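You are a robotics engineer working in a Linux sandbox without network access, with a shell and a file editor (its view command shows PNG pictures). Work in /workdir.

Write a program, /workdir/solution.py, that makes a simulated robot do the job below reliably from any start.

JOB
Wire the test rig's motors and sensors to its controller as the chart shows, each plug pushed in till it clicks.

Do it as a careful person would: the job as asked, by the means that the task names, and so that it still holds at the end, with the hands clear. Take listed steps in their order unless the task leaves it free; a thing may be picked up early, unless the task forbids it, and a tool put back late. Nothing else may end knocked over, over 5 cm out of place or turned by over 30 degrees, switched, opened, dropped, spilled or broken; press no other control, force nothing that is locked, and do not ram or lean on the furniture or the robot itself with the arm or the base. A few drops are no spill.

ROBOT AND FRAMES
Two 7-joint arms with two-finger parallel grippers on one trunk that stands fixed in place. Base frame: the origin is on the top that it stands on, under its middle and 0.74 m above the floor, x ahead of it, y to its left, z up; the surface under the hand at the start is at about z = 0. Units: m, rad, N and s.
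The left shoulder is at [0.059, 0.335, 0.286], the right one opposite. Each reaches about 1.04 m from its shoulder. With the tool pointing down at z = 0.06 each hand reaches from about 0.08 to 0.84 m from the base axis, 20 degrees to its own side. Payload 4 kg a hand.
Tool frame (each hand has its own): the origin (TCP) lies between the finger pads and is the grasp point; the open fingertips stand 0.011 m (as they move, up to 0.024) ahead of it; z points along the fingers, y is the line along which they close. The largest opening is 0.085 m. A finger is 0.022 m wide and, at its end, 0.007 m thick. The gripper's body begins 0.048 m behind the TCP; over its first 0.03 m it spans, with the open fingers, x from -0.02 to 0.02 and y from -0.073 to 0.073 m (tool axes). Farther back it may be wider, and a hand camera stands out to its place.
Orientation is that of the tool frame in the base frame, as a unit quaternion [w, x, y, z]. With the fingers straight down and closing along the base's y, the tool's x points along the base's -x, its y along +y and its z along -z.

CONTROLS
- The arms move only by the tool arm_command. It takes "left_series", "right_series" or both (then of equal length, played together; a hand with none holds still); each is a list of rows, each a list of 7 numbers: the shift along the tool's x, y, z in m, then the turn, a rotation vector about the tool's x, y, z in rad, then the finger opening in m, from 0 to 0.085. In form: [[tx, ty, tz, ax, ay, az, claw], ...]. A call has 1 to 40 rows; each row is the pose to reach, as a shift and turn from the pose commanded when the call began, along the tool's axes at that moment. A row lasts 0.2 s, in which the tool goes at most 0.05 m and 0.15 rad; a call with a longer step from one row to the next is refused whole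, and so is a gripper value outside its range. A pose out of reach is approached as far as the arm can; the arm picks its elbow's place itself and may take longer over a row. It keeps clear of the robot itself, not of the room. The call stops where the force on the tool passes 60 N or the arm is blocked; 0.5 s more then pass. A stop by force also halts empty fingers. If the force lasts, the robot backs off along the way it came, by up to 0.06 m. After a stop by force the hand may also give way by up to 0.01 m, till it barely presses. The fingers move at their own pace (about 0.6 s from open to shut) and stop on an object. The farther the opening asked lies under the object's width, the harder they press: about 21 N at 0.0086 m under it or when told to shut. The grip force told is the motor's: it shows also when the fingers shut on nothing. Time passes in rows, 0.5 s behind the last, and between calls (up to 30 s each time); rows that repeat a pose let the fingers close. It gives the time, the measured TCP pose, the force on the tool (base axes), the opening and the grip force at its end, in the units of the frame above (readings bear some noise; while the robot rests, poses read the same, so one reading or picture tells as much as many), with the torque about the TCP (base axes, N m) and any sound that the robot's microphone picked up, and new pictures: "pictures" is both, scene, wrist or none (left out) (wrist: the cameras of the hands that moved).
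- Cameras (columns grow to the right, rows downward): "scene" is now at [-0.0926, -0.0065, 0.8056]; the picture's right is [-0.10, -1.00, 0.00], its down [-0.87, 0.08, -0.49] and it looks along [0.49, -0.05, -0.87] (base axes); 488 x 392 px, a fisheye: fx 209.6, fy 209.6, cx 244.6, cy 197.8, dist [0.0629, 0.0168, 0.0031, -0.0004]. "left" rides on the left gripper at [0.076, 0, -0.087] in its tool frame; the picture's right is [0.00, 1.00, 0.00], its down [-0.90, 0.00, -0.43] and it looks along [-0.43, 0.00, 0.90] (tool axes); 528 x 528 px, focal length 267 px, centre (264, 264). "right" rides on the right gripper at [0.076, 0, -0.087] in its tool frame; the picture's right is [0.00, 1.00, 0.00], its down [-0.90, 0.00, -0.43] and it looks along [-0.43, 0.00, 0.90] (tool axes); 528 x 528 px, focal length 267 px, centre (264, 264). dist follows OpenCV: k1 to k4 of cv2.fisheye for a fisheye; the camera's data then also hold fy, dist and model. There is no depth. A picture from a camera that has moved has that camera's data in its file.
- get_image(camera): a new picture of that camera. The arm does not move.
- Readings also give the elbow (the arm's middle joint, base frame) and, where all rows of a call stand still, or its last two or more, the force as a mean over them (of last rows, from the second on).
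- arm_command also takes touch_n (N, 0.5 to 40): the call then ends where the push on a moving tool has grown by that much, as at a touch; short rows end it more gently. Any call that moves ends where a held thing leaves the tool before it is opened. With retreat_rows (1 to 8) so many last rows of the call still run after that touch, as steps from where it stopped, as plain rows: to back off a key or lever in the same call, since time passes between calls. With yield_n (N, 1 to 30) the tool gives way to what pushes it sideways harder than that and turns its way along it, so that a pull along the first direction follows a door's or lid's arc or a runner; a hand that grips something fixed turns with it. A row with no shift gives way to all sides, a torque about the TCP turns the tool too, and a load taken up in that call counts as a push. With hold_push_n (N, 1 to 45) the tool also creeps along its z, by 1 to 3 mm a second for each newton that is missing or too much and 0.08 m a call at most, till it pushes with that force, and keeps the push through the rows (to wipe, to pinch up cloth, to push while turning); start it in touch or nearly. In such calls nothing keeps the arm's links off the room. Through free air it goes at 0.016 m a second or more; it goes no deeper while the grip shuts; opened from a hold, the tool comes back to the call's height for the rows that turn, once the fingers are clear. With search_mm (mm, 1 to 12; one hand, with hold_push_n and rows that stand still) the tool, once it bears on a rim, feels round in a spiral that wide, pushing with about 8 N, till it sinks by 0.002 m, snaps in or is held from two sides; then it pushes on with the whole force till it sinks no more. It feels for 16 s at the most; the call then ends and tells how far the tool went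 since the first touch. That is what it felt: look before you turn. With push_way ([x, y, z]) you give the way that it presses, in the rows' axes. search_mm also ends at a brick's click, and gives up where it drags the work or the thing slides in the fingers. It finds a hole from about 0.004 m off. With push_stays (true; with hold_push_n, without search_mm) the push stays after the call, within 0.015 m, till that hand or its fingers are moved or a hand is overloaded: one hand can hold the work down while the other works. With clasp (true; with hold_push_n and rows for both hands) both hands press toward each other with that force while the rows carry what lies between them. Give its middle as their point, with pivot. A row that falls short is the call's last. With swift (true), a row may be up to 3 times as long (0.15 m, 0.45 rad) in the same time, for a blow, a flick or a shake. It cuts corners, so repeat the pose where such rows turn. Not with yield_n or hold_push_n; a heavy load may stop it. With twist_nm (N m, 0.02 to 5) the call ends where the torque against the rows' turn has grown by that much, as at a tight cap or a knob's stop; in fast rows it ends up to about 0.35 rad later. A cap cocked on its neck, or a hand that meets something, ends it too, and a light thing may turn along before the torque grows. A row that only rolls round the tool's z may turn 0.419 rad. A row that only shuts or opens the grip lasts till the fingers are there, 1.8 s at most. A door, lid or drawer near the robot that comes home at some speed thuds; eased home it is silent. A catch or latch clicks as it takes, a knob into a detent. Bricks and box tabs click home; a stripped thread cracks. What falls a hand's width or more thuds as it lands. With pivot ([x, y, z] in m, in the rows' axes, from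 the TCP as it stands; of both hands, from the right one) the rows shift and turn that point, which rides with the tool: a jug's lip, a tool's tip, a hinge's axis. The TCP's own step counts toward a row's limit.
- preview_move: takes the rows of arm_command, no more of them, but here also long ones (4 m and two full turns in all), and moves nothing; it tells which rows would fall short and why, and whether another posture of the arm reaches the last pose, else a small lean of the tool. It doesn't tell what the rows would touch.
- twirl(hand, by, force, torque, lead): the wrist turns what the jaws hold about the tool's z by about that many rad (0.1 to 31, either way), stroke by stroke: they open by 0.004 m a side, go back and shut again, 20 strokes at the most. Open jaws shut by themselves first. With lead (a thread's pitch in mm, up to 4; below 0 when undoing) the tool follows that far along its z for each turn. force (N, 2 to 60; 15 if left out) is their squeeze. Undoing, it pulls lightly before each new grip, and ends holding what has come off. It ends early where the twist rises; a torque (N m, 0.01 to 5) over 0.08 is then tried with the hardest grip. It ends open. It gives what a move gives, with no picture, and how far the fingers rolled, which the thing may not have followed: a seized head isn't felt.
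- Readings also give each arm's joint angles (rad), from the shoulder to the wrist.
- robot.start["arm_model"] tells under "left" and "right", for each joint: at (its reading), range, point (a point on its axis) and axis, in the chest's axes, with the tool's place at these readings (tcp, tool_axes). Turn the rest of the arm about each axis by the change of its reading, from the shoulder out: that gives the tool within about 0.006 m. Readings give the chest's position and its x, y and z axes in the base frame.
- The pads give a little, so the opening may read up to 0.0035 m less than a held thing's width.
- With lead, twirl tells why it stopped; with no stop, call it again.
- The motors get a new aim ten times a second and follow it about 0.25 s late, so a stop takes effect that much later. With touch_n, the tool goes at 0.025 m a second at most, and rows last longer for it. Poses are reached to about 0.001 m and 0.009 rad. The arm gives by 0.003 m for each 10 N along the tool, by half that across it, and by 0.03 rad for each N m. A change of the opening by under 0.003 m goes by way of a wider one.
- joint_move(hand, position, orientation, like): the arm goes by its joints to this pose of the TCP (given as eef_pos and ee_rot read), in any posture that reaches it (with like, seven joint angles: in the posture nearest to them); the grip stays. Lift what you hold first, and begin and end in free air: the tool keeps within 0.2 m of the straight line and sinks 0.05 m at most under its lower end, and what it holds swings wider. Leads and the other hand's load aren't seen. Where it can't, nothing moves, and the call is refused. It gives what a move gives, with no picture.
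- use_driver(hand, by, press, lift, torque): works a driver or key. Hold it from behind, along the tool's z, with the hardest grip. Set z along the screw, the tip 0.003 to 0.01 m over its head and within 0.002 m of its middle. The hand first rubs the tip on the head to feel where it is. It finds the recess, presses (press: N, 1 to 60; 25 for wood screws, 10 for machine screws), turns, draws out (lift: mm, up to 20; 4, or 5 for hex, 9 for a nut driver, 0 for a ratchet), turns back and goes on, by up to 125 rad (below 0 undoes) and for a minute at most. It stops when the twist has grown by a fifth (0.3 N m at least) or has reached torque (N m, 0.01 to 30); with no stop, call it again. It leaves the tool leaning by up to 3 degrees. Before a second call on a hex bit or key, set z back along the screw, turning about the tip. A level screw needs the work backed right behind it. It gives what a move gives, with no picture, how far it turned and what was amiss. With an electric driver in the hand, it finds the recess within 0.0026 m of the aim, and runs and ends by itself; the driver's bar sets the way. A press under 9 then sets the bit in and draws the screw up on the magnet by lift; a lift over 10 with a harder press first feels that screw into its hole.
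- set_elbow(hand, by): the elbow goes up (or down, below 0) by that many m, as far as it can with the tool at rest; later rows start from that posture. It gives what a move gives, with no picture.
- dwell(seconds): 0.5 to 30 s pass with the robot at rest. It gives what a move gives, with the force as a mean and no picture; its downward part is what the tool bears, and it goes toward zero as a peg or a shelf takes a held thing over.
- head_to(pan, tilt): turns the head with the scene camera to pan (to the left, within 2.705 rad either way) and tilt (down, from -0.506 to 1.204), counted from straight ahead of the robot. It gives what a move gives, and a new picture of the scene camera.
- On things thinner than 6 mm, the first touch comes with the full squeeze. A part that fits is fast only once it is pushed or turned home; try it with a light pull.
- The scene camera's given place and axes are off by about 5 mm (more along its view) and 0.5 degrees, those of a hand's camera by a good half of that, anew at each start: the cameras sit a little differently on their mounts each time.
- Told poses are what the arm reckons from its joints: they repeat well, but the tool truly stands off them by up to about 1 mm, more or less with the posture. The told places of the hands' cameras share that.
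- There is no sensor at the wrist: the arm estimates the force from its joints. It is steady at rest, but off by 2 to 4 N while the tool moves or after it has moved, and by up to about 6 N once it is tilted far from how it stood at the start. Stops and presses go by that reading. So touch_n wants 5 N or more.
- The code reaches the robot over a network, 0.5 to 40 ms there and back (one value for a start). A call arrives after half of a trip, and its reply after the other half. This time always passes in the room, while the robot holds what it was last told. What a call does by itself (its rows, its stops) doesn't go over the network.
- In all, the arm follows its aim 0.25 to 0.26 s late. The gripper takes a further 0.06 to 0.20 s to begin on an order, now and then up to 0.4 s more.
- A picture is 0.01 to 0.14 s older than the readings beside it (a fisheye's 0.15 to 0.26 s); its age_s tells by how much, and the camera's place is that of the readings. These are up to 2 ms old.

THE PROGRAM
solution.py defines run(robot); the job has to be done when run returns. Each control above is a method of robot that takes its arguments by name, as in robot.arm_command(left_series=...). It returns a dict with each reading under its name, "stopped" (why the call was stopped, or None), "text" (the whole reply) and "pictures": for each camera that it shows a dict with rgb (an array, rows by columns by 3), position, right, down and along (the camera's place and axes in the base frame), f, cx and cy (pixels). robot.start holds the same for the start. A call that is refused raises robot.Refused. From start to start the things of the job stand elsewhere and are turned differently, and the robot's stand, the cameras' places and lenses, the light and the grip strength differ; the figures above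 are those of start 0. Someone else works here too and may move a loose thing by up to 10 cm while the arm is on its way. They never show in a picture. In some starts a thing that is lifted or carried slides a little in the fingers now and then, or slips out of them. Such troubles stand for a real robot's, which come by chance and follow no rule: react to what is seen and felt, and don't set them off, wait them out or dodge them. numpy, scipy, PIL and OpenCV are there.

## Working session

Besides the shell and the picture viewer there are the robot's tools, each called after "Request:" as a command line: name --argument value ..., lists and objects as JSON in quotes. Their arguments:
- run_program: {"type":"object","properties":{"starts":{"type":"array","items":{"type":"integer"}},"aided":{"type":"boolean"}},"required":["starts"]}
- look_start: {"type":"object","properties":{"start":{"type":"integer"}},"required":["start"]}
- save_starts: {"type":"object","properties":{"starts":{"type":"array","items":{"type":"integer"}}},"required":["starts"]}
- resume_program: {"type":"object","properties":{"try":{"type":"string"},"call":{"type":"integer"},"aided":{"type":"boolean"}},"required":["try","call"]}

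Start 0 reads:
clock: 0.0
left_eef_pos: [0.4311, 0.16, 0.3548]
left_ee_rot: [0.0, -0.001, 1.0, 0.0]
left_ft_force: [0.0, 0.0, 0.0]
left_ft_torque: [0.0, 0.0, 0.0]
left_finger_gap: 0.0851
left_grip_force: 0.0
left_joint angles: [-0.279, 0.394, -1.059, 1.417, 0.342, 1.525, 2.379]
left_elbow: [0.2078, 0.3811, 0.676]
right_eef_pos: [0.4899, -0.2373, 0.2941]
right_ee_rot: [0.002, 0.001, 1.0, 0.0]
right_ft_force: [0.0, 0.0, 0.0]
right_ft_torque: [0.0, 0.0, 0.0]
right_finger_gap: 0.0851
right_grip_force: 0.1
right_joint angles: [-0.464, 0.546, -1.112, 1.48, 0.492, 1.415, 2.477]
right_elbow: [0.247, -0.433, 0.6479]
chest position: [0.0, -0.0, 0.2859]
chest axes: [[1.0, 0.0004, 0.0], [-0.0004, 1.0, 0.0], [0.0, 0.0, 1.0]]
head pan, tilt: [-0.096, 1.058]
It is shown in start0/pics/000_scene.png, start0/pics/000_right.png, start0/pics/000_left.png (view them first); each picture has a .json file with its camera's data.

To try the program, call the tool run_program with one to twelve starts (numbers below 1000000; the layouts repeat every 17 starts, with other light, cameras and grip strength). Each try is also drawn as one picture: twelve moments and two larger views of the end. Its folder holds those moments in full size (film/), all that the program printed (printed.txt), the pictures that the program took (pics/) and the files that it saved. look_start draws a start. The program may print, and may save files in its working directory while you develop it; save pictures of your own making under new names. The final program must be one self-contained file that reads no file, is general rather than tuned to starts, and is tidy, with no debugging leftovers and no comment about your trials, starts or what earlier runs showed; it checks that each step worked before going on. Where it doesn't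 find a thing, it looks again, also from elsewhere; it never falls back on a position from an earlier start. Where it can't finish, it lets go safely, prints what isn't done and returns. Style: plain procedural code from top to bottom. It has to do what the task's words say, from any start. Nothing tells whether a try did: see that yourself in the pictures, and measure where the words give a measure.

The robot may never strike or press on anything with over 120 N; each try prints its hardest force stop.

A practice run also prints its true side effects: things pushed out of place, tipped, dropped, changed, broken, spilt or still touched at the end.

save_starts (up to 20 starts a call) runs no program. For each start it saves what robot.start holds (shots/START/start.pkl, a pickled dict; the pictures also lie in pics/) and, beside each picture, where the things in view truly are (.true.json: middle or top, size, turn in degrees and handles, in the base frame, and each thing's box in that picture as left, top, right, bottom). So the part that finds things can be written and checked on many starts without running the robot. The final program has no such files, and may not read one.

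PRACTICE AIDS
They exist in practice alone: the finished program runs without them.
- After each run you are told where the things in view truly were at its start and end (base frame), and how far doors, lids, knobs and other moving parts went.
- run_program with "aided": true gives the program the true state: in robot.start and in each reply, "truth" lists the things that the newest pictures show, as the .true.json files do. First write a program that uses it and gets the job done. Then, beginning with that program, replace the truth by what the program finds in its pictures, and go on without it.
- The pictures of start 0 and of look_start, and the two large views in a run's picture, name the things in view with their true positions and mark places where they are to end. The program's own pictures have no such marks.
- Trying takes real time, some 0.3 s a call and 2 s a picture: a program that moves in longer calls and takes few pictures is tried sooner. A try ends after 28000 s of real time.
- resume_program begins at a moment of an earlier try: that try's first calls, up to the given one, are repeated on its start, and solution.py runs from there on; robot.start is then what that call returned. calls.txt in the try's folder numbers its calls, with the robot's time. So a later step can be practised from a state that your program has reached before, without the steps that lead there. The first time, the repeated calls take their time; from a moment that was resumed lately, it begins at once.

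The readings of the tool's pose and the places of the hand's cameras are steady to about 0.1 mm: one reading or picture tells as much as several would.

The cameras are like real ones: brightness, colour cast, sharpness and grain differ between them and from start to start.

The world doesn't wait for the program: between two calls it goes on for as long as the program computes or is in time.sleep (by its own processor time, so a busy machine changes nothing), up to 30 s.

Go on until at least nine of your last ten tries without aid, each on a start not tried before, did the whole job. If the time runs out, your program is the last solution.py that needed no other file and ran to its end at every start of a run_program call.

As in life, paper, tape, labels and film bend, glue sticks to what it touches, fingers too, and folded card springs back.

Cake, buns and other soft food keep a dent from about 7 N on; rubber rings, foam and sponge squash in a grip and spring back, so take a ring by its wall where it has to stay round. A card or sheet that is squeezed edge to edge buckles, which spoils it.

```bash
cd /workdir; ls -laR . | head -50; for f in start0/pics/*.json; do echo $f; cat $f; echo; done; nproc; free -g; python3 -c "import cv2, scipy, numpy; print(cv2.__version__, scipy.__version__, numpy.__version__)"; pip list 2>/dev/null
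```

```text
.:
total 16
drwxr-xr-x  4 agent agent 4096 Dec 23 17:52 .
drwxr-xr-x 22 root  root  4096 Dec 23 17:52 ..
drwxr-xr-x  2 agent agent 4096 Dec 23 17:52 pics
drwxr-xr-x  3 agent agent 4096 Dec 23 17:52 start0

./pics:
total 8
drwxr-xr-x 2 agent agent 4096 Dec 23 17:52 .
drwxr-xr-x 4 agent agent 4096 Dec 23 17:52 ..

./start0:
total 12
drwxr-xr-x 3 agent agent 4096 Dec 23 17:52 .
drwxr-xr-x 4 agent agent 4096 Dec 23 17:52 ..
drwxr-xr-x 2 agent agent 4096 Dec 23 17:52 pics

./start0/pics:
total 940
drwxr-xr-x 2 agent agent   4096 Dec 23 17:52 .
drwxr-xr-x 3 agent agent   4096 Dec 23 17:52 ..
-rw-r--r-- 1 agent agent    196 Jan  1  1970 000_left.json
-rw-r--r-- 1 agent agent 359782 Jan  1  1970 000_left.png
-rw-r--r-- 1 agent agent    197 Jan  1  1970 000_right.json
-rw-r--r-- 1 agent agent 332387 Jan  1  1970 000_right.png
-rw-r--r-- 1 agent agent    275 Jan  1  1970 000_scene.json
-rw-r--r-- 1 agent agent 244424 Jan  1  1970 000_scene.png
start0/pics/000_left.json
{"position": [0.3554, 0.1603, 0.442], "right": [-0.0001, 1.0, -0.0005], "down": [0.9022, 0.0003, 0.4314], "along": [0.4314, -0.0004, -0.9022], "f": 267.0, "cx": 264.0, "cy": 264.0, "age_s": 0.029}
start0/pics/000_right.json
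{"position": [0.4136, -0.2361, 0.3807], "right": [0.0027, 1.0, -0.0009], "down": [0.9003, -0.0019, 0.4354], "along": [0.4354, -0.002, -0.9003], "f": 267.0, "cx": 264.0, "cy": 264.0, "age_s": 0.043}
start0/pics/000_scene.json
{"position": [-0.0926, -0.0065, 0.8056], "right": [-0.096, -0.9954, 0.0], "down": [-0.8671, 0.0837, -0.491], "along": [0.4888, -0.0472, -0.8711], "f": 209.6, "cx": 244.6, "cy": 197.8, "fy": 209.6, "dist": [0.0629, 0.0168, 0.0031, -0.0004], "model": "fisheye", "age_s": 0.205}
2
               total        used        free      shared  buff/cache   available
Mem:               3           0           3           0           0           3
Swap:              0           0           0
4.12.0 1.16.1 2.3.5
```

View /workdir/start0/pics/000_scene.png

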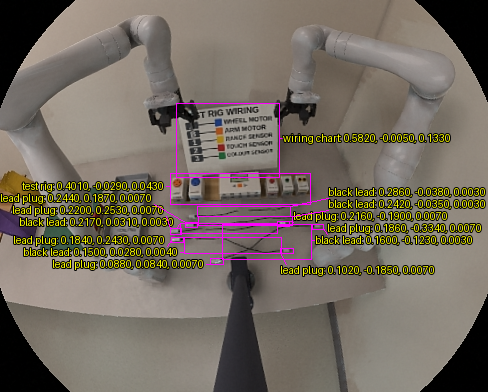

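View /workdir/start0/pics/000_right.png

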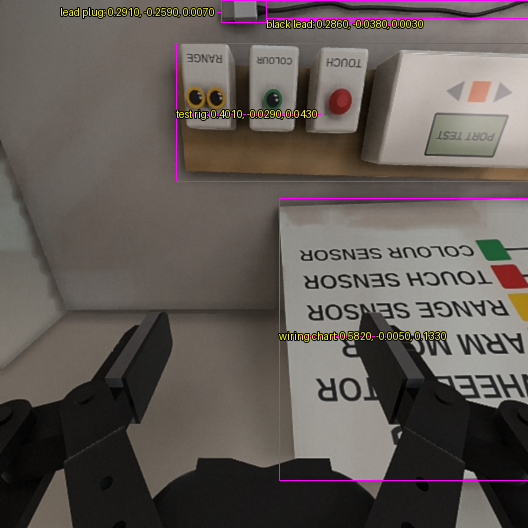

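View /workdir/start0/pics/000_left.png

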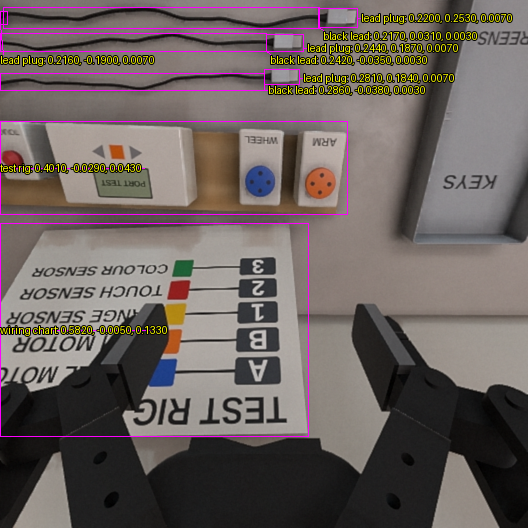

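Request:
save_starts --starts '[0,1,2,3,4,5,6,7,8,9,10,11,12,13,14,15,16]'

```text
shots/0: start.pkl, pics/000_scene.true.json, pics/000_right.true.json, pics/000_left.true.json
shots/1: start.pkl, pics/000_scene.true.json, pics/000_right.true.json, pics/000_left.true.json
shots/2: start.pkl, pics/000_scene.true.json, pics/000_right.true.json, pics/000_left.true.json
shots/3: start.pkl, pics/000_scene.true.json, pics/000_right.true.json, pics/000_left.true.json
shots/4: start.pkl, pics/000_scene.true.json, pics/000_right.true.json, pics/000_left.true.json
shots/5: start.pkl, pics/000_scene.true.json, pics/000_right.true.json, pics/000_left.true.json
shots/6: start.pkl, pics/000_scene.true.json, pics/000_right.true.json, pics/000_left.true.json
shots/7: start.pkl, pics/000_scene.true.json, pics/000_right.true.json, pics/000_left.true.json
shots/8: start.pkl, pics/000_scene.true.json, pics/000_right.true.json, pics/000_left.true.json
shots/9: start.pkl, pics/000_scene.true.json, pics/000_right.true.json, pics/000_left.true.json
shots/10: start.pkl, pics/000_scene.true.json, pics/000_right.true.json, pics/000_left.true.json
shots/11: start.pkl, pics/000_scene.true.json, pics/000_right.true.json, pics/000_left.true.json
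shots/12: start.pkl, pics/000_scene.true.json, pics/000_right.true.json, pics/000_left.true.json
shots/13: start.pkl, pics/000_scene.true.json, pics/000_right.true.json, pics/000_left.true.json
shots/14: start.pkl, pics/000_scene.true.json, pics/000_right.true.json, pics/000_left.true.json
shots/15: start.pkl, pics/000_scene.true.json, pics/000_right.true.json, pics/000_left.true.json
shots/16: start.pkl, pics/000_scene.true.json, pics/000_right.true.json, pics/000_left.true.json
```

```bash
cd /workdir; ls -R shots/0; cat shots/0/pics/000_scene.true.json; echo; python3 -c "
import pickle
s=pickle.load(open('shots/0/start.pkl','rb'))
for k,v in s.items():
    if k=='pictures':
        for c,p in v.items(): print(c,{kk:(vv if kk!='rgb' else vv.shape) for kk,vv in p.items()})
    else: print(k,repr(v))
"
```

```text
shots/0:
pics
start.pkl

shots/0/pics:
000_left.json
000_left.png
000_left.true.json
000_right.json
000_right.png
000_right.true.json
000_scene.json
000_scene.png
000_scene.true.json
{"time_s": 0.0, "things": [{"name": "black lead", "centre": [0.16, -0.123, 0.003], "corners": [[0.094, 0.063, 0.007], [0.189, -0.313, 0.007], [0.189, -0.313, 0.007], [0.094, 0.063, 0.007]], "top_z": 0.007, "box": [222, 224, 311, 259]}, {"name": "lead plug", "centre": [0.088, 0.084, 0.007], "size": [0.015, 0.013, 0.047], "yaw": 16.0, "tilt": 90, "foot_top_z": [0.0, 0.013], "box": [210, 258, 223, 264]}, {"name": "lead plug", "centre": [0.186, -0.334, 0.007], "size": [0.015, 0.013, 0.047], "yaw": 171.0, "tilt": 90, "foot_top_z": [0.0, 0.013], "box": [312, 224, 323, 229]}, {"name": "black lead", "centre": [0.15, 0.028, 0.004], "corners": [[0.103, -0.164, 0.007], [0.103, -0.164, 0.007], [0.184, 0.221, 0.007], [0.184, 0.221, 0.007]], "top_z": 0.007, "box": [184, 237, 281, 253]}, {"name":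 "lead plug", "centre": [0.184, 0.243, 0.007], "size": [0.015, 0.013, 0.047], "yaw": 2.0, "tilt": 90, "foot_top_z": [0.0, 0.013], "box": [171, 237, 183, 242]}, {"name": "lead plug", "centre": [0.102, -0.185, 0.007], "size": [0.015, 0.013, 0.047], "yaw": 178.0, "tilt": 90, "foot_top_z": [0.0, 0.013], "box": [280, 248, 293, 253]}, {"name": "black lead", "centre": [0.217, 0.031, 0.003], "corners": [[0.22, 0.231, 0.007], [0.216, -0.169, 0.007], [0.216, -0.169, 0.007], [0.22, 0.231, 0.007]], "top_z": 0.007, "box": [180, 223, 277, 233]}, {"name": "lead plug", "centre": [0.22, 0.253, 0.007], "size": [0.015, 0.013, 0.047], "yaw": -1.0, "tilt": 90, "foot_top_z": [0.0, 0.013], "box": [170, 228, 181, 234]}, {"name": "lead plug", "centre": [0.216, -0.19, 0.007], "size": [0.015, 0.013, 0.047], "yaw": -180.0, "tilt": 90, "foot_top_z": [0.0, 0.013], "box": [277, 221, 289, 226]}, {"name": "black lead", "centre": [0.242, -0.035, 0.003], "corners": [[0.244, 0.165, 0.007], [0.24, -0.235, 0.007], [0.24, -0.235, 0.007], [0.244, 0.165, 0.007]], "top_z": 0.007, "box": [198, 216, 292, 225]}, {"name": "lead plug", "centre": [0.244, 0.187, 0.007], "size": [0.015, 0.013, 0.047], "yaw": -1.0, "tilt": 90, "foot_top_z": [0.0, 0.013], "box": [185, 222, 197, 227]}, {"name": "black lead", "centre": [0.286, -0.038, 0.003], "corners": [[0.281, 0.162, 0.007], [0.29, -0.237, 0.007], [0.29, -0.237, 0.007], [0.281, 0.162, 0.007]], "top_z": 0.007, "box": [197, 206, 290, 216]}, {"name": "lead plug", "centre": [0.281, 0.184, 0.007], "size": [0.015, 0.013, 0.047], "yaw": 1.0, "tilt": 90, "foot_top_z": [0.0, 0.013]}, {"name": "lead plug", "centre": [0.291, -0.259, 0.007], "size": [0.015, 0.013, 0.047], "yaw": -179.0, "tilt": 90, "foot_top_z": [0.0, 0.013]}, {"name": "wiring chart", "centre": [0.582, -0.005, 0.133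], "size": [0.42, 0.178, 0.265], "yaw": -88.0, "tilt": 0, "foot_top_z": [0.0, 0.265], "box": [176, 103, 279, 177]}, {"name": "test rig", "centre": [0.401, -0.029, 0.043], "size": [0.62, 0.12, 0.086], "yaw": -92.0, "tilt": 0, "foot_top_z": [0.0, 0.086], "box": [170, 173, 310, 204]}]}
stopped None
text 'clock: 0.0\nleft_eef_pos: [0.4311, 0.16, 0.3548]\nleft_ee_rot: [0.0, -0.001, 1.0, 0.0]\nleft_ft_force: [0.0, 0.0, 0.0]\nleft_ft_torque: [0.0, 0.0, 0.0]\nleft_finger_gap: 0.0851\nleft_grip_force: 0.0\nleft_joint angles: [-0.279, 0.394, -1.059, 1.417, 0.342, 1.525, 2.379]\nleft_elbow: [0.2078, 0.3811, 0.676]\nright_eef_pos: [0.4899, -0.2373, 0.2941]\nright_ee_rot: [0.002, 0.001, 1.0, 0.0]\nright_ft_force: [0.0, 0.0, 0.0]\nright_ft_torque: [0.0, 0.0, 0.0]\nright_finger_gap: 0.0851\nright_grip_force: 0.1\nright_joint angles: [-0.464, 0.546, -1.112, 1.48, 0.492, 1.415, 2.477]\nright_elbow: [0.247, -0.433, 0.6479]\nchest position: [0.0, -0.0, 0.2859]\nchest axes: [[1.0, 0.0004, 0.0], [-0.0004, 1.0, 0.0], [0.0, 0.0, 1.0]]\nhead pan, tilt: [-0.096, 1.058]'
clock 0.0
left_eef_pos [0.4311, 0.16, 0.3548]
left_ee_rot [0.0, -0.001, 1.0, 0.0]
left_ft_force [0.0, 0.0, 0.0]
left_ft_torque [0.0, 0.0, 0.0]
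left_finger_gap 0.0851
left_grip_force 0.0
left_joint angles [-0.279, 0.394, -1.059, 1.417, 0.342, 1.525, 2.379]
left_elbow [0.2078, 0.3811, 0.676]
right_eef_pos [0.4899, -0.2373, 0.2941]
right_ee_rot [0.002, 0.001, 1.0, 0.0]
right_ft_force [0.0, 0.0, 0.0]
right_ft_torque [0.0, 0.0, 0.0]
right_finger_gap 0.0851
right_grip_force 0.1
right_joint angles [-0.464, 0.546, -1.112, 1.48, 0.492, 1.415, 2.477]
right_elbow [0.247, -0.433, 0.6479]
chest position [0.0, -0.0, 0.2859]
chest axes [[1.0, 0.0004, 0.0], [-0.0004, 1.0, 0.0], [0.0, 0.0, 1.0]]
head pan, tilt [-0.096, 1.058]
scene {'position': array([-0.0926, -0.0065,  0.8056]), 'right': array([-0.096 , -0.9954,  0.    ]), 'down': array([-0.8671,  0.0837, -0.491 ]), 'along': array([ 0.4888, -0.0472, -0.8711]), 'f': 209.6, 'cx': 244.6, 'cy': 197.8, 'fy': 209.6, 'dist': array([ 0.0629,  0.0168,  0.0031, -0.0004]), 'model': 'fisheye', 'age_s': 0.205, 'rgb': (392, 488, 3)}
right {'position': array([ 0.4136, -0.2361,  0.3807]), 'right': array([ 2.7e-03,  1.0e+00, -9.0e-04]), 'down': array([ 0.9003, -0.0019,  0.4354]), 'along': array([ 0.4354, -0.002 , -0.9003]), 'f': 267.0, 'cx': 264.0, 'cy': 264.0, 'age_s': 0.043, 'rgb': (528, 528, 3)}
left {'position': array([0.3554, 0.1603, 0.442 ]), 'right': array([-1.e-04,  1.e+00, -5.e-04]), 'down': array([9.022e-01, 3.000e-04, 4.314e-01]), 'along': array([ 4.314e-01, -4.000e-04, -9.022e-01]), 'f': 267.0, 'cx': 264.0, 'cy': 264.0, 'age_s': 0.029, 'rgb': (528, 528, 3)}
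arm_model {'left': {'at': [-0.27855, 0.39444, -1.05889, 1.41773, 0.34226, 1.52542, 2.37941], 'range': [[-3.05433, 3.05433], [-2.19911, 2.19911], [-3.05433, 3.05433], [0.03491, 2.53073], [-3.05433, 3.05433], [-2.04204, 2.04204], [-3.05433, 3.05433]], 'point': [[0.06, 0.33, -0.1283], [0.0585, 0.3352, 0.0], [0.1345, 0.3635, 0.1943], [0.2081, 0.3813, 0.3906], [0.3547, 0.2332, 0.3833], [0.4312, 0.1601, 0.3785], [0.4311, 0.16, 0.2111]], 'axis': [[0.0, 0.0, -1.0], [-0.2749, 0.9615, 0.0], [0.3694, 0.1056, 0.9232], [0.6392, 0.6922, -0.335], [0.7229, -0.6895, -0.0453], [0.6902, 0.7236, 0.0003], [0.0003, 0.0001, -1.0]], 'slides': [False, False, False, False, False, False, False], 'tcp': [0.4312, 0.16, 0.069], 'tool_axes': [[-1.0, -0.0005, -0.0003], [-0.0005, 1.0, 0.0001], [0.0003, 0.0001, -1.0]]}, 'right': {'at': [-0.46408, 0.54559, -1.11125, 1.48021, 0.49271, 1.41511, 2.47645], 'range': [[-3.05433, 3.05433], [-2.19911, 2.19911], [-3.05433, 3.05433], [0.03491, 2.53073], [-3.05433, 3.05433], [-2.04204, 2.04204], [-3.05433, 3.05433]], 'point': [[0.06, -0.33, -0.1283], [0.0576, -0.3348, 0.0], [0.1524, -0.3894, 0.1799], [0.2469, -0.4335, 0.3627], [0.4062, -0.3021, 0.334], [0.4886, -0.2375, 0.3179], [0.4892, -0.2374, 0.1504]], 'axis': [[0.0, 0.0, 1.0], [0.4476, 0.8943, 0.0], [-0.4641, 0.2323, -0.8548], [-0.4866, 0.7396, 0.4651], [-0.7792, -0.6081, 0.1519], [-0.6156, 0.788, -0.0028], [-0.0042, 0.0003, 1.0]], 'slides': [False, False, False, False, False, False, False], 'tcp': [0.4898, -0.2374, 0.0084], 'tool_axes': [[-1.0, 0.002, -0.0042], [0.002, 1.0, -0.0002], [0.0042, -0.0003, -1.0]]}}
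```

```bash
cd /workdir; mkdir -p tmp; cat > tmp/mont.py <<'E'
import pickle, numpy as np, cv2, sys
ims=[]
for s in range(17):
    st=pickle.load(open(f'shots/{s}/start.pkl','rb'))
    im=st['pictures']['scene']['rgb']
    c=cv2.resize(im[80:300,110:380],None,fx=2,fy=2,interpolation=cv2.INTER_CUBIC)
    cv2.putText(c,str(s),(5,25),0,1,(255,0,0),2)
    ims.append(c)
ims.append(np.zeros_like(ims[0]))
for k in range(2):
    g=np.vstack([np.hstack(ims[k*9+r*3:k*9+r*3+3]) for r in range(3)])
    cv2.imwrite(f'tmp/m{k}.png',g[...,::-1])
E
python3 tmp/mont.py
python3 - <<'E'
import json,pickle
for s in range(17):
    st=pickle.load(open(f'/workdir/shots/{s}/start.pkl','rb'))
    print('==',s,st['left_eef_pos'],st['right_eef_pos'],st['head pan, tilt'] if 'head pan, tilt' in st else '', st['chest position'], st['pictures']['scene']['position'],st['pictures']['left']['f'])
    t=json.load(open(f'/workdir/shots/{s}/pics/000_scene.true.json'))
    for th in t['things']:
        if th['name']!='black lead': print('   ',th['name'],th['centre'],th['size'],th['yaw'])
E
```

```text
== 0 [0.4311, 0.16, 0.3548] [0.4899, -0.2373, 0.2941] [-0.096, 1.058] [0.0, -0.0, 0.2859] [-0.0926 -0.0065  0.8056] 267.0
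    lead plug [0.088, 0.084, 0.007] [0.015, 0.013, 0.047] 16.0
    lead plug [0.186, -0.334, 0.007] [0.015, 0.013, 0.047] 171.0
    lead plug [0.184, 0.243, 0.007] [0.015, 0.013, 0.047] 2.0
    lead plug [0.102, -0.185, 0.007] [0.015, 0.013, 0.047] 178.0
    lead plug [0.22, 0.253, 0.007] [0.015, 0.013, 0.047] -1.0
    lead plug [0.216, -0.19, 0.007] [0.015, 0.013, 0.047] -180.0
    lead plug [0.244, 0.187, 0.007] [0.015, 0.013, 0.047] -1.0
    lead plug [0.281, 0.184, 0.007] [0.015, 0.013, 0.047] 1.0
    lead plug [0.291, -0.259, 0.007] [0.015, 0.013, 0.047] -179.0
    wiring chart [0.582, -0.005, 0.133] [0.42, 0.178, 0.265] -88.0
    test rig [0.401, -0.029, 0.043] [0.62, 0.12, 0.086] -92.0
== 1 [0.4333, 0.1544, 0.2648] [0.5035, -0.205, 0.2668] [0.321, 0.813] [0.0, 0.0001, 0.2859] [-0.0818  0.026   0.8241] 267.0
    lead plug [0.206, 0.177, 0.007] [0.015, 0.013, 0.047] -5.0
    lead plug [0.244, -0.259, 0.007] [0.015, 0.013, 0.047] -170.0
    lead plug [0.244, 0.274, 0.007] [0.015, 0.013, 0.047] 0.0
    lead plug [0.186, -0.162, 0.007] [0.015, 0.013, 0.047] 161.0
    lead plug [0.274, 0.202, 0.007] [0.015, 0.013, 0.047] 0.0
    lead plug [0.274, -0.241, 0.007] [0.015, 0.013, 0.047] -180.0
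    lead plug [0.31, 0.242, 0.007] [0.015, 0.013, 0.047] 0.0
    lead plug [0.31, -0.201, 0.007] [0.015, 0.013, 0.047] -180.0
    lead plug [0.347, 0.238, 0.007] [0.015, 0.013, 0.047] 1.0
    lead plug [0.354, -0.205, 0.007] [0.015, 0.013, 0.047] -179.0
    test rig [0.448, 0.024, 0.043] [0.62, 0.12, 0.086] -91.0
== 2 [0.4112, 0.2062, 0.3356] [0.3692, -0.0705, 0.336] [0.211, 0.951] [0.0, -0.0002, 0.2858] [-0.0869  0.0157  0.8132] 267.0
    lead plug [0.182, 0.122, 0.007] [0.015, 0.013, 0.047] 15.0
    lead plug [0.304, -0.298, 0.007] [0.015, 0.013, 0.047] -165.0
    lead plug [0.208, 0.299, 0.007] [0.015, 0.013, 0.047] 4.0
    lead plug [0.201, -0.142, 0.007] [0.015, 0.013, 0.047] 175.0
    lead plug [0.267, 0.187, 0.007] [0.015, 0.013, 0.047] 14.0
    lead plug [0.235, -0.244, 0.007] [0.015, 0.013, 0.047] 161.0
    lead plug [0.309, 0.227, 0.007] [0.015, 0.013, 0.047] -1.0
    lead plug [0.298, -0.216, 0.007] [0.015, 0.013, 0.047] 179.0
    lead plug [0.428, 0.366, 0.007] [0.015, 0.013, 0.047] -11.0
    lead plug [0.349, -0.07, 0.007] [0.015, 0.013, 0.047] 170.0
    test rig [0.448, 0.001, 0.045] [0.62, 0.12, 0.086] -89.0
== 3 [0.3753, 0.2657, 0.3402] [0.3646, -0.0925, 0.3544] [-0.267, 0.939] [-0.0001, -0.0002, 0.2859] [-0.0872 -0.02    0.8142] 267.0
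    lead plug [0.202, 0.256, 0.007] [0.015, 0.013, 0.047] -9.0
    lead plug [0.129, -0.181, 0.007] [0.015, 0.013, 0.047] 171.0
    lead plug [0.243, 0.324, 0.007] [0.015, 0.013, 0.047] -3.0
    lead plug [0.223, -0.119, 0.007] [0.015, 0.013, 0.047] 177.0
    lead plug [0.277, 0.273, 0.007] [0.015, 0.013, 0.047] -2.0
    lead plug [0.261, -0.169, 0.007] [0.015, 0.013, 0.047] 178.0
    lead plug [0.352, 0.386, 0.007] [0.015, 0.013, 0.047] -5.0
    lead plug [0.316, -0.054, 0.007] [0.015, 0.013, 0.047] 175.0
    lead plug [0.344, 0.228, 0.007] [0.015, 0.013, 0.047] -7.0
    lead plug [0.32, -0.212, 0.007] [0.015, 0.013, 0.047] 175.0
    test rig [0.436, 0.014, 0.043] [0.62, 0.12, 0.086] -89.0
== 4 [0.4567, 0.415, 0.327] [0.3742, -0.0408, 0.3541] [0.593, 1.201] [0.0002, 0.0, 0.2858] [-0.1125  0.032   0.7966] 267.0
    lead plug [0.145, -0.07, 0.007] [0.015, 0.013, 0.047] -178.0
    lead plug [0.192, -0.052, 0.007] [0.015, 0.013, 0.047] -180.0
    lead plug [0.21, 0.277, 0.007] [0.015, 0.013, 0.047] 6.0
    lead plug [0.256, -0.164, 0.007] [0.015, 0.013, 0.047] -171.0
    lead plug [0.237, 0.369, 0.007] [0.015, 0.013, 0.047] 2.0
    lead plug [0.269, -0.073, 0.007] [0.015, 0.013, 0.047] -170.0
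    lead plug [0.304, 0.31, 0.007] [0.015, 0.013, 0.047] 0.0
    lead plug [0.303, -0.133, 0.007] [0.015, 0.013, 0.047] 180.0
    wiring chart [0.582, 0.056, 0.133] [0.42, 0.178, 0.265] -92.0
    test rig [0.393, 0.102, 0.043] [0.62, 0.12, 0.086] -90.0
    cleaning caddy [0.33, 0.585, 0.023] [0.18, 0.36, 0.045] -90.0
== 5 [0.4409, 0.3189, 0.3423] [0.4468, -0.1101, 0.2803] [0.405, 0.988] [-0.0002, 0.0001, 0.2858] [-0.0934  0.0285  0.8105] 267.0
    lead plug [0.216, 0.377, 0.007] [0.015, 0.013, 0.047] -6.0
    lead plug [0.172, -0.064, 0.007] [0.015, 0.013, 0.047] 174.0
    lead plug [0.271, 0.37, 0.007] [0.015, 0.013, 0.047] -4.0
    lead plug [0.244, -0.073, 0.007] [0.015, 0.013, 0.047] 177.0
    lead plug [0.275, 0.267, 0.007] [0.015, 0.013, 0.047] -4.0
    lead plug [0.244, -0.175, 0.007] [0.015, 0.013, 0.047] 176.0
    lead plug [0.319, 0.209, 0.007] [0.015, 0.013, 0.047] -1.0
    lead plug [0.314, -0.234, 0.007] [0.015, 0.013, 0.047] 179.0
    lead plug [0.356, 0.292, 0.007] [0.015, 0.013, 0.047] -2.0
    lead plug [0.337, -0.151, 0.007] [0.015, 0.013, 0.047] 178.0
    test rig [0.452, 0.042, 0.043] [0.62, 0.12, 0.086] -89.0
== 6 [0.3549, 0.1247, 0.3674] [0.4835, -0.2478, 0.3038] [0.003, 0.96] [-0.0001, 0.0002, 0.2859] [-8.590e-02  3.000e-04  8.125e-01] 267.0
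    lead plug [0.174, 0.087, 0.007] [0.015, 0.013, 0.047] 10.0
    lead plug [0.2, 0.283, 0.007] [0.015, 0.013, 0.047] 6.0
    lead plug [0.244, -0.158, 0.007] [0.015, 0.013, 0.047] -174.0
    lead plug [0.254, 0.216, 0.007] [0.015, 0.013, 0.047] 2.0
    lead plug [0.272, -0.227, 0.007] [0.015, 0.013, 0.047] -178.0
    lead plug [0.307, 0.235, 0.007] [0.015, 0.013, 0.047] 0.0
    lead plug [0.338, -0.206, 0.007] [0.015, 0.013, 0.047] -167.0
    lead plug [0.342, 0.147, 0.007] [0.015, 0.013, 0.047] -5.0
    lead plug [0.302, -0.294, 0.007] [0.015, 0.013, 0.047] 175.0
    wiring chart [0.63, -0.086, 0.133] [0.42, 0.178, 0.265] -93.0
    test rig [0.447, -0.011, 0.043] [0.62, 0.12, 0.086] -91.0
== 7 [0.4597, 0.0009, 0.3737] [0.4436, -0.4073, 0.3666] [-0.754, 1.134] [-0.0001, 0.0001, 0.2857] [-0.1146 -0.0426  0.8006] 267.0
    lead plug [0.079, 0.068, 0.007] [0.015, 0.013, 0.047] 6.0
    lead plug [0.216, 0.21, 0.007] [0.015, 0.013, 0.047] -14.0
    lead plug [0.235, 0.037, 0.007] [0.015, 0.013, 0.047] -2.0
    lead plug [0.214, -0.403, 0.007] [0.015, 0.013, 0.047] 178.0
    lead plug [0.21, 0.123, 0.007] [0.015, 0.013, 0.047] 2.0
    lead plug [0.24, -0.317, 0.007] [0.015, 0.013, 0.047] -177.0
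    lead plug [0.294, 0.074, 0.007] [0.015, 0.013, 0.047] -1.0
    lead plug [0.289, -0.369, 0.007] [0.015, 0.013, 0.047] 179.0
    test rig [0.391, -0.095, 0.043] [0.62, 0.12, 0.086] -90.0
    wiring chart [0.582, -0.175, 0.133] [0.42, 0.178, 0.265] -90.0
== 8 [0.4363, 0.1449, 0.2979] [0.3658, -0.2786, 0.3683] [-0.571, 0.829] [-0.0001, 0.0, 0.2859] [-0.0913 -0.0441  0.8226] 267.0
    lead plug [0.196, 0.122, 0.007] [0.015, 0.013, 0.047] 2.0
    lead plug [0.211, -0.321, 0.007] [0.015, 0.013, 0.047] -178.0
    lead plug [0.24, 0.228, 0.007] [0.015, 0.013, 0.047] -2.0
    lead plug [0.228, -0.215, 0.007] [0.015, 0.013, 0.047] 178.0
    lead plug [0.269, 0.11, 0.007] [0.015, 0.013, 0.047] -2.0
    lead plug [0.251, -0.333, 0.007] [0.015, 0.013, 0.047] 178.0
    lead plug [0.304, 0.121, 0.007] [0.015, 0.013, 0.047] 1.0
    lead plug [0.312, -0.322, 0.007] [0.015, 0.013, 0.047] -179.0
    lead plug [0.323, 0.195, 0.007] [0.015, 0.013, 0.047] 3.0
    lead plug [0.347, -0.247, 0.007] [0.015, 0.013, 0.047] -177.0
    test rig [0.436, -0.05, 0.043] [0.62, 0.12, 0.086] -90.0
== 9 [0.4332, 0.1546, 0.2732] [0.4293, -0.1636, 0.295] [0.29, 1.091] [-0.0001, 0.0, 0.2858] [-0.0974  0.0187  0.8034] 267.0
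    lead plug [0.181, 0.143, 0.007] [0.015, 0.013, 0.047] -1.0
    lead plug [0.175, -0.3, 0.007] [0.015, 0.013, 0.047] 179.0
    lead plug [0.246, 0.301, 0.007] [0.015, 0.013, 0.047] 0.0
    lead plug [0.243, -0.142, 0.007] [0.015, 0.013, 0.047] 180.0
    lead plug [0.362, 0.145, 0.007] [0.015, 0.013, 0.047] -1.0
    lead plug [0.354, -0.298, 0.007] [0.015, 0.013, 0.047] 179.0
    lead plug [0.293, 0.152, 0.007] [0.015, 0.013, 0.047] 0.0
    lead plug [0.292, -0.291, 0.007] [0.015, 0.013, 0.047] 180.0
    lead plug [0.31, 0.294, 0.007] [0.015, 0.013, 0.047] 2.0
    lead plug [0.326, -0.149, 0.007] [0.015, 0.013, 0.047] -178.0
    test rig [0.459, 0.004, 0.043] [0.62, 0.12, 0.086] -89.0
== 10 [0.4585, -0.0276, 0.3735] [0.4869, -0.3945, 0.2683] [0.026, 0.923] [0.0001, 0.0001, 0.2858] [-0.0837  0.0019  0.8152] 267.0
    lead plug [0.137, 0.201, 0.007] [0.015, 0.013, 0.047] -3.0
    lead plug [0.117, -0.242, 0.007] [0.015, 0.013, 0.047] 177.0
    lead plug [0.266, 0.24, 0.007] [0.015, 0.013, 0.047] -8.0
    lead plug [0.194, -0.194, 0.007] [0.015, 0.013, 0.047] 177.0
    lead plug [0.329, 0.035, 0.007] [0.015, 0.013, 0.047] -7.0
    lead plug [0.277, -0.402, 0.007] [0.015, 0.013, 0.047] -178.0
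    lead plug [0.268, 0.122, 0.007] [0.015, 0.013, 0.047] -10.0
    lead plug [0.186, -0.313, 0.007] [0.015, 0.013, 0.047] 167.0
    lead plug [0.296, 0.143, 0.007] [0.015, 0.013, 0.047] -8.0
    lead plug [0.298, -0.298, 0.007] [0.015, 0.013, 0.047] 173.0
    wiring chart [0.59, -0.074, 0.133] [0.42, 0.178, 0.265] -91.0
== 11 [0.3601, 0.11, 0.3681] [0.4812, -0.2514, 0.2676] [-0.255, 1.131] [0.0, -0.0001, 0.2859] [-0.0995 -0.0158  0.8008] 267.0
    lead plug [0.196, 0.08, 0.007] [0.015, 0.013, 0.047] -3.0
    lead plug [0.261, 0.245, 0.007] [0.015, 0.013, 0.047] -4.0
    lead plug [0.228, -0.197, 0.007] [0.015, 0.013, 0.047] 176.0
    lead plug [0.276, 0.108, 0.007] [0.015, 0.013, 0.047] 3.0
    lead plug [0.296, -0.335, 0.007] [0.015, 0.013, 0.047] -175.0
    lead plug [0.302, 0.18, 0.007] [0.015, 0.013, 0.047] 0.0
    lead plug [0.304, -0.263, 0.007] [0.015, 0.013, 0.047] -179.0
    lead plug [0.36, 0.187, 0.007] [0.015, 0.013, 0.047] -2.0
    lead plug [0.347, -0.256, 0.007] [0.015, 0.013, 0.047] 178.0
    wiring chart [0.638, -0.058, 0.133] [0.42, 0.178, 0.265] -90.0
    test rig [0.454, -0.064, 0.043] [0.62, 0.12, 0.086] -88.0
== 12 [0.4115, 0.4389, 0.2672] [0.3765, -0.0027, 0.3585] [0.009, 0.812] [0.0, 0.0001, 0.2858] [-7.740e-02  7.000e-04  8.242e-01] 267.0
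    lead plug [0.2, 0.347, 0.007] [0.015, 0.013, 0.047] -8.0
    lead plug [0.137, -0.092, 0.007] [0.015, 0.013, 0.047] 172.0
    lead plug [0.228, 0.439, 0.007] [0.015, 0.013, 0.047] 2.0
    lead plug [0.246, -0.004, 0.007] [0.015, 0.013, 0.047] -177.0
    lead plug [0.273, 0.253, 0.007] [0.015, 0.013, 0.047] -7.0
    lead plug [0.219, -0.187, 0.007] [0.015, 0.013, 0.047] 173.0
    lead plug [0.312, 0.274, 0.007] [0.015, 0.013, 0.047] -7.0
    lead plug [0.256, -0.166, 0.007] [0.015, 0.013, 0.047] 173.0
    lead plug [0.34, 0.198, 0.007] [0.015, 0.013, 0.047] 10.0
    lead plug [0.414, -0.239, 0.007] [0.015, 0.013, 0.047] -170.0
    cleaning caddy [0.38, 0.585, 0.023] [0.18, 0.36, 0.045] -90.0
== 13 [0.4316, 0.1591, 0.2799] [0.4311, -0.1597, 0.3632] [0.307, 1.14] [-0.0, -0.0, 0.2859] [-0.101   0.0186  0.8003] 267.0
    lead plug [0.215, 0.181, 0.007] [0.015, 0.013, 0.047] -4.0
    lead plug [0.216, -0.258, 0.007] [0.015, 0.013, 0.047] -176.0
    lead plug [0.156, 0.283, 0.007] [0.015, 0.013, 0.047] 9.0
    lead plug [0.238, -0.149, 0.007] [0.015, 0.013, 0.047] -157.0
    lead plug [0.271, 0.311, 0.007] [0.015, 0.013, 0.047] 9.0
    lead plug [0.291, -0.13, 0.007] [0.015, 0.013, 0.047] -177.0
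    lead plug [0.245, 0.222, 0.007] [0.015, 0.013, 0.047] 10.0
    lead plug [0.252, -0.22, 0.007] [0.015, 0.013, 0.047] 177.0
    lead plug [0.325, 0.213, 0.007] [0.015, 0.013, 0.047] 3.0
    lead plug [0.35, -0.229, 0.007] [0.015, 0.013, 0.047] -177.0
    test rig [0.455, 0.023, 0.043] [0.62, 0.12, 0.086] -89.0
== 14 [0.4485, 0.1023, 0.3076] [0.484, -0.2473, 0.3156] [-0.077, 0.768] [-0.0002, -0.0, 0.2859] [-0.0756 -0.0066  0.8279] 267.0
    lead plug [0.129, 0.198, 0.007] [0.015, 0.013, 0.047] 7.0
    lead plug [0.18, -0.242, 0.007] [0.015, 0.013, 0.047] -173.0
    lead plug [0.248, 0.261, 0.007] [0.015, 0.013, 0.047] -1.0
    lead plug [0.239, -0.181, 0.007] [0.015, 0.013, 0.047] 179.0
    lead plug [0.372, 0.073, 0.007] [0.015, 0.013, 0.047] -21.0
    lead plug [0.291, -0.36, 0.007] [0.015, 0.013, 0.047] 175.0
    lead plug [0.31, 0.044, 0.007] [0.015, 0.013, 0.047] -18.0
    lead plug [0.346, -0.383, 0.007] [0.015, 0.013, 0.047] -179.0
    lead plug [0.364, 0.187, 0.007] [0.015, 0.013, 0.047] -12.0
    lead plug [0.325, -0.252, 0.007] [0.015, 0.013, 0.047] 169.0
    test rig [0.464, 0.003, 0.043] [0.62, 0.12, 0.086] -90.0
== 15 [0.3784, 0.2624, 0.3228] [0.3672, -0.0779, 0.3726] [0.438, 0.941] [0.0002, -0.0, 0.2857] [-0.0919  0.0319  0.8139] 267.0
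    lead plug [0.211, 0.166, 0.007] [0.015, 0.013, 0.047] 0.0
    lead plug [0.189, -0.276, 0.007] [0.015, 0.013, 0.047] 176.0
    lead plug [0.229, 0.299, 0.007] [0.015, 0.013, 0.047] -1.0
    lead plug [0.223, -0.144, 0.007] [0.015, 0.013, 0.047] 179.0
    lead plug [0.252, 0.209, 0.007] [0.015, 0.013, 0.047] 7.0
    lead plug [0.305, -0.231, 0.007] [0.015, 0.013, 0.047] -173.0
    lead plug [0.349, 0.36, 0.007] [0.015, 0.013, 0.047] -6.0
    lead plug [0.302, -0.08, 0.007] [0.015, 0.013, 0.047] 174.0
    lead plug [0.328, 0.273, 0.007] [0.015, 0.013, 0.047] 7.0
    lead plug [0.35, -0.169, 0.007] [0.015, 0.013, 0.047] -177.0
    test rig [0.456, 0.08, 0.043] [0.62, 0.12, 0.086] -92.0
== 16 [0.4821, 0.2523, 0.2644] [0.4812, -0.2534, 0.2663] [0.403, 1.201] [0.0001, -0.0, 0.2858] [-0.1074  0.0224  0.7967] 267.0
    lead plug [0.157, -0.117, 0.007] [0.015, 0.013, 0.047] 175.0
    lead plug [0.236, -0.189, 0.007] [0.015, 0.013, 0.047] -177.0
    lead plug [0.327, -0.286, 0.007] [0.015, 0.013, 0.047] -172.0
    lead plug [0.292, 0.294, 0.007] [0.015, 0.013, 0.047] 3.0
    lead plug [0.352, -0.143, 0.007] [0.015, 0.013, 0.047] -159.0
    lead plug [0.336, 0.23, 0.007] [0.015, 0.013, 0.047] -1.0
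    lead plug [0.33, -0.212, 0.007] [0.015, 0.013, 0.047] -179.0
    wiring chart [0.638, -0.022, 0.133] [0.42, 0.178, 0.265] -90.0
    test rig [0.448, -0.022, 0.043] [0.62, 0.12, 0.086] -87.0
    cleaning caddy [0.38, 0.485, 0.023] [0.18, 0.36, 0.045] -90.0
```

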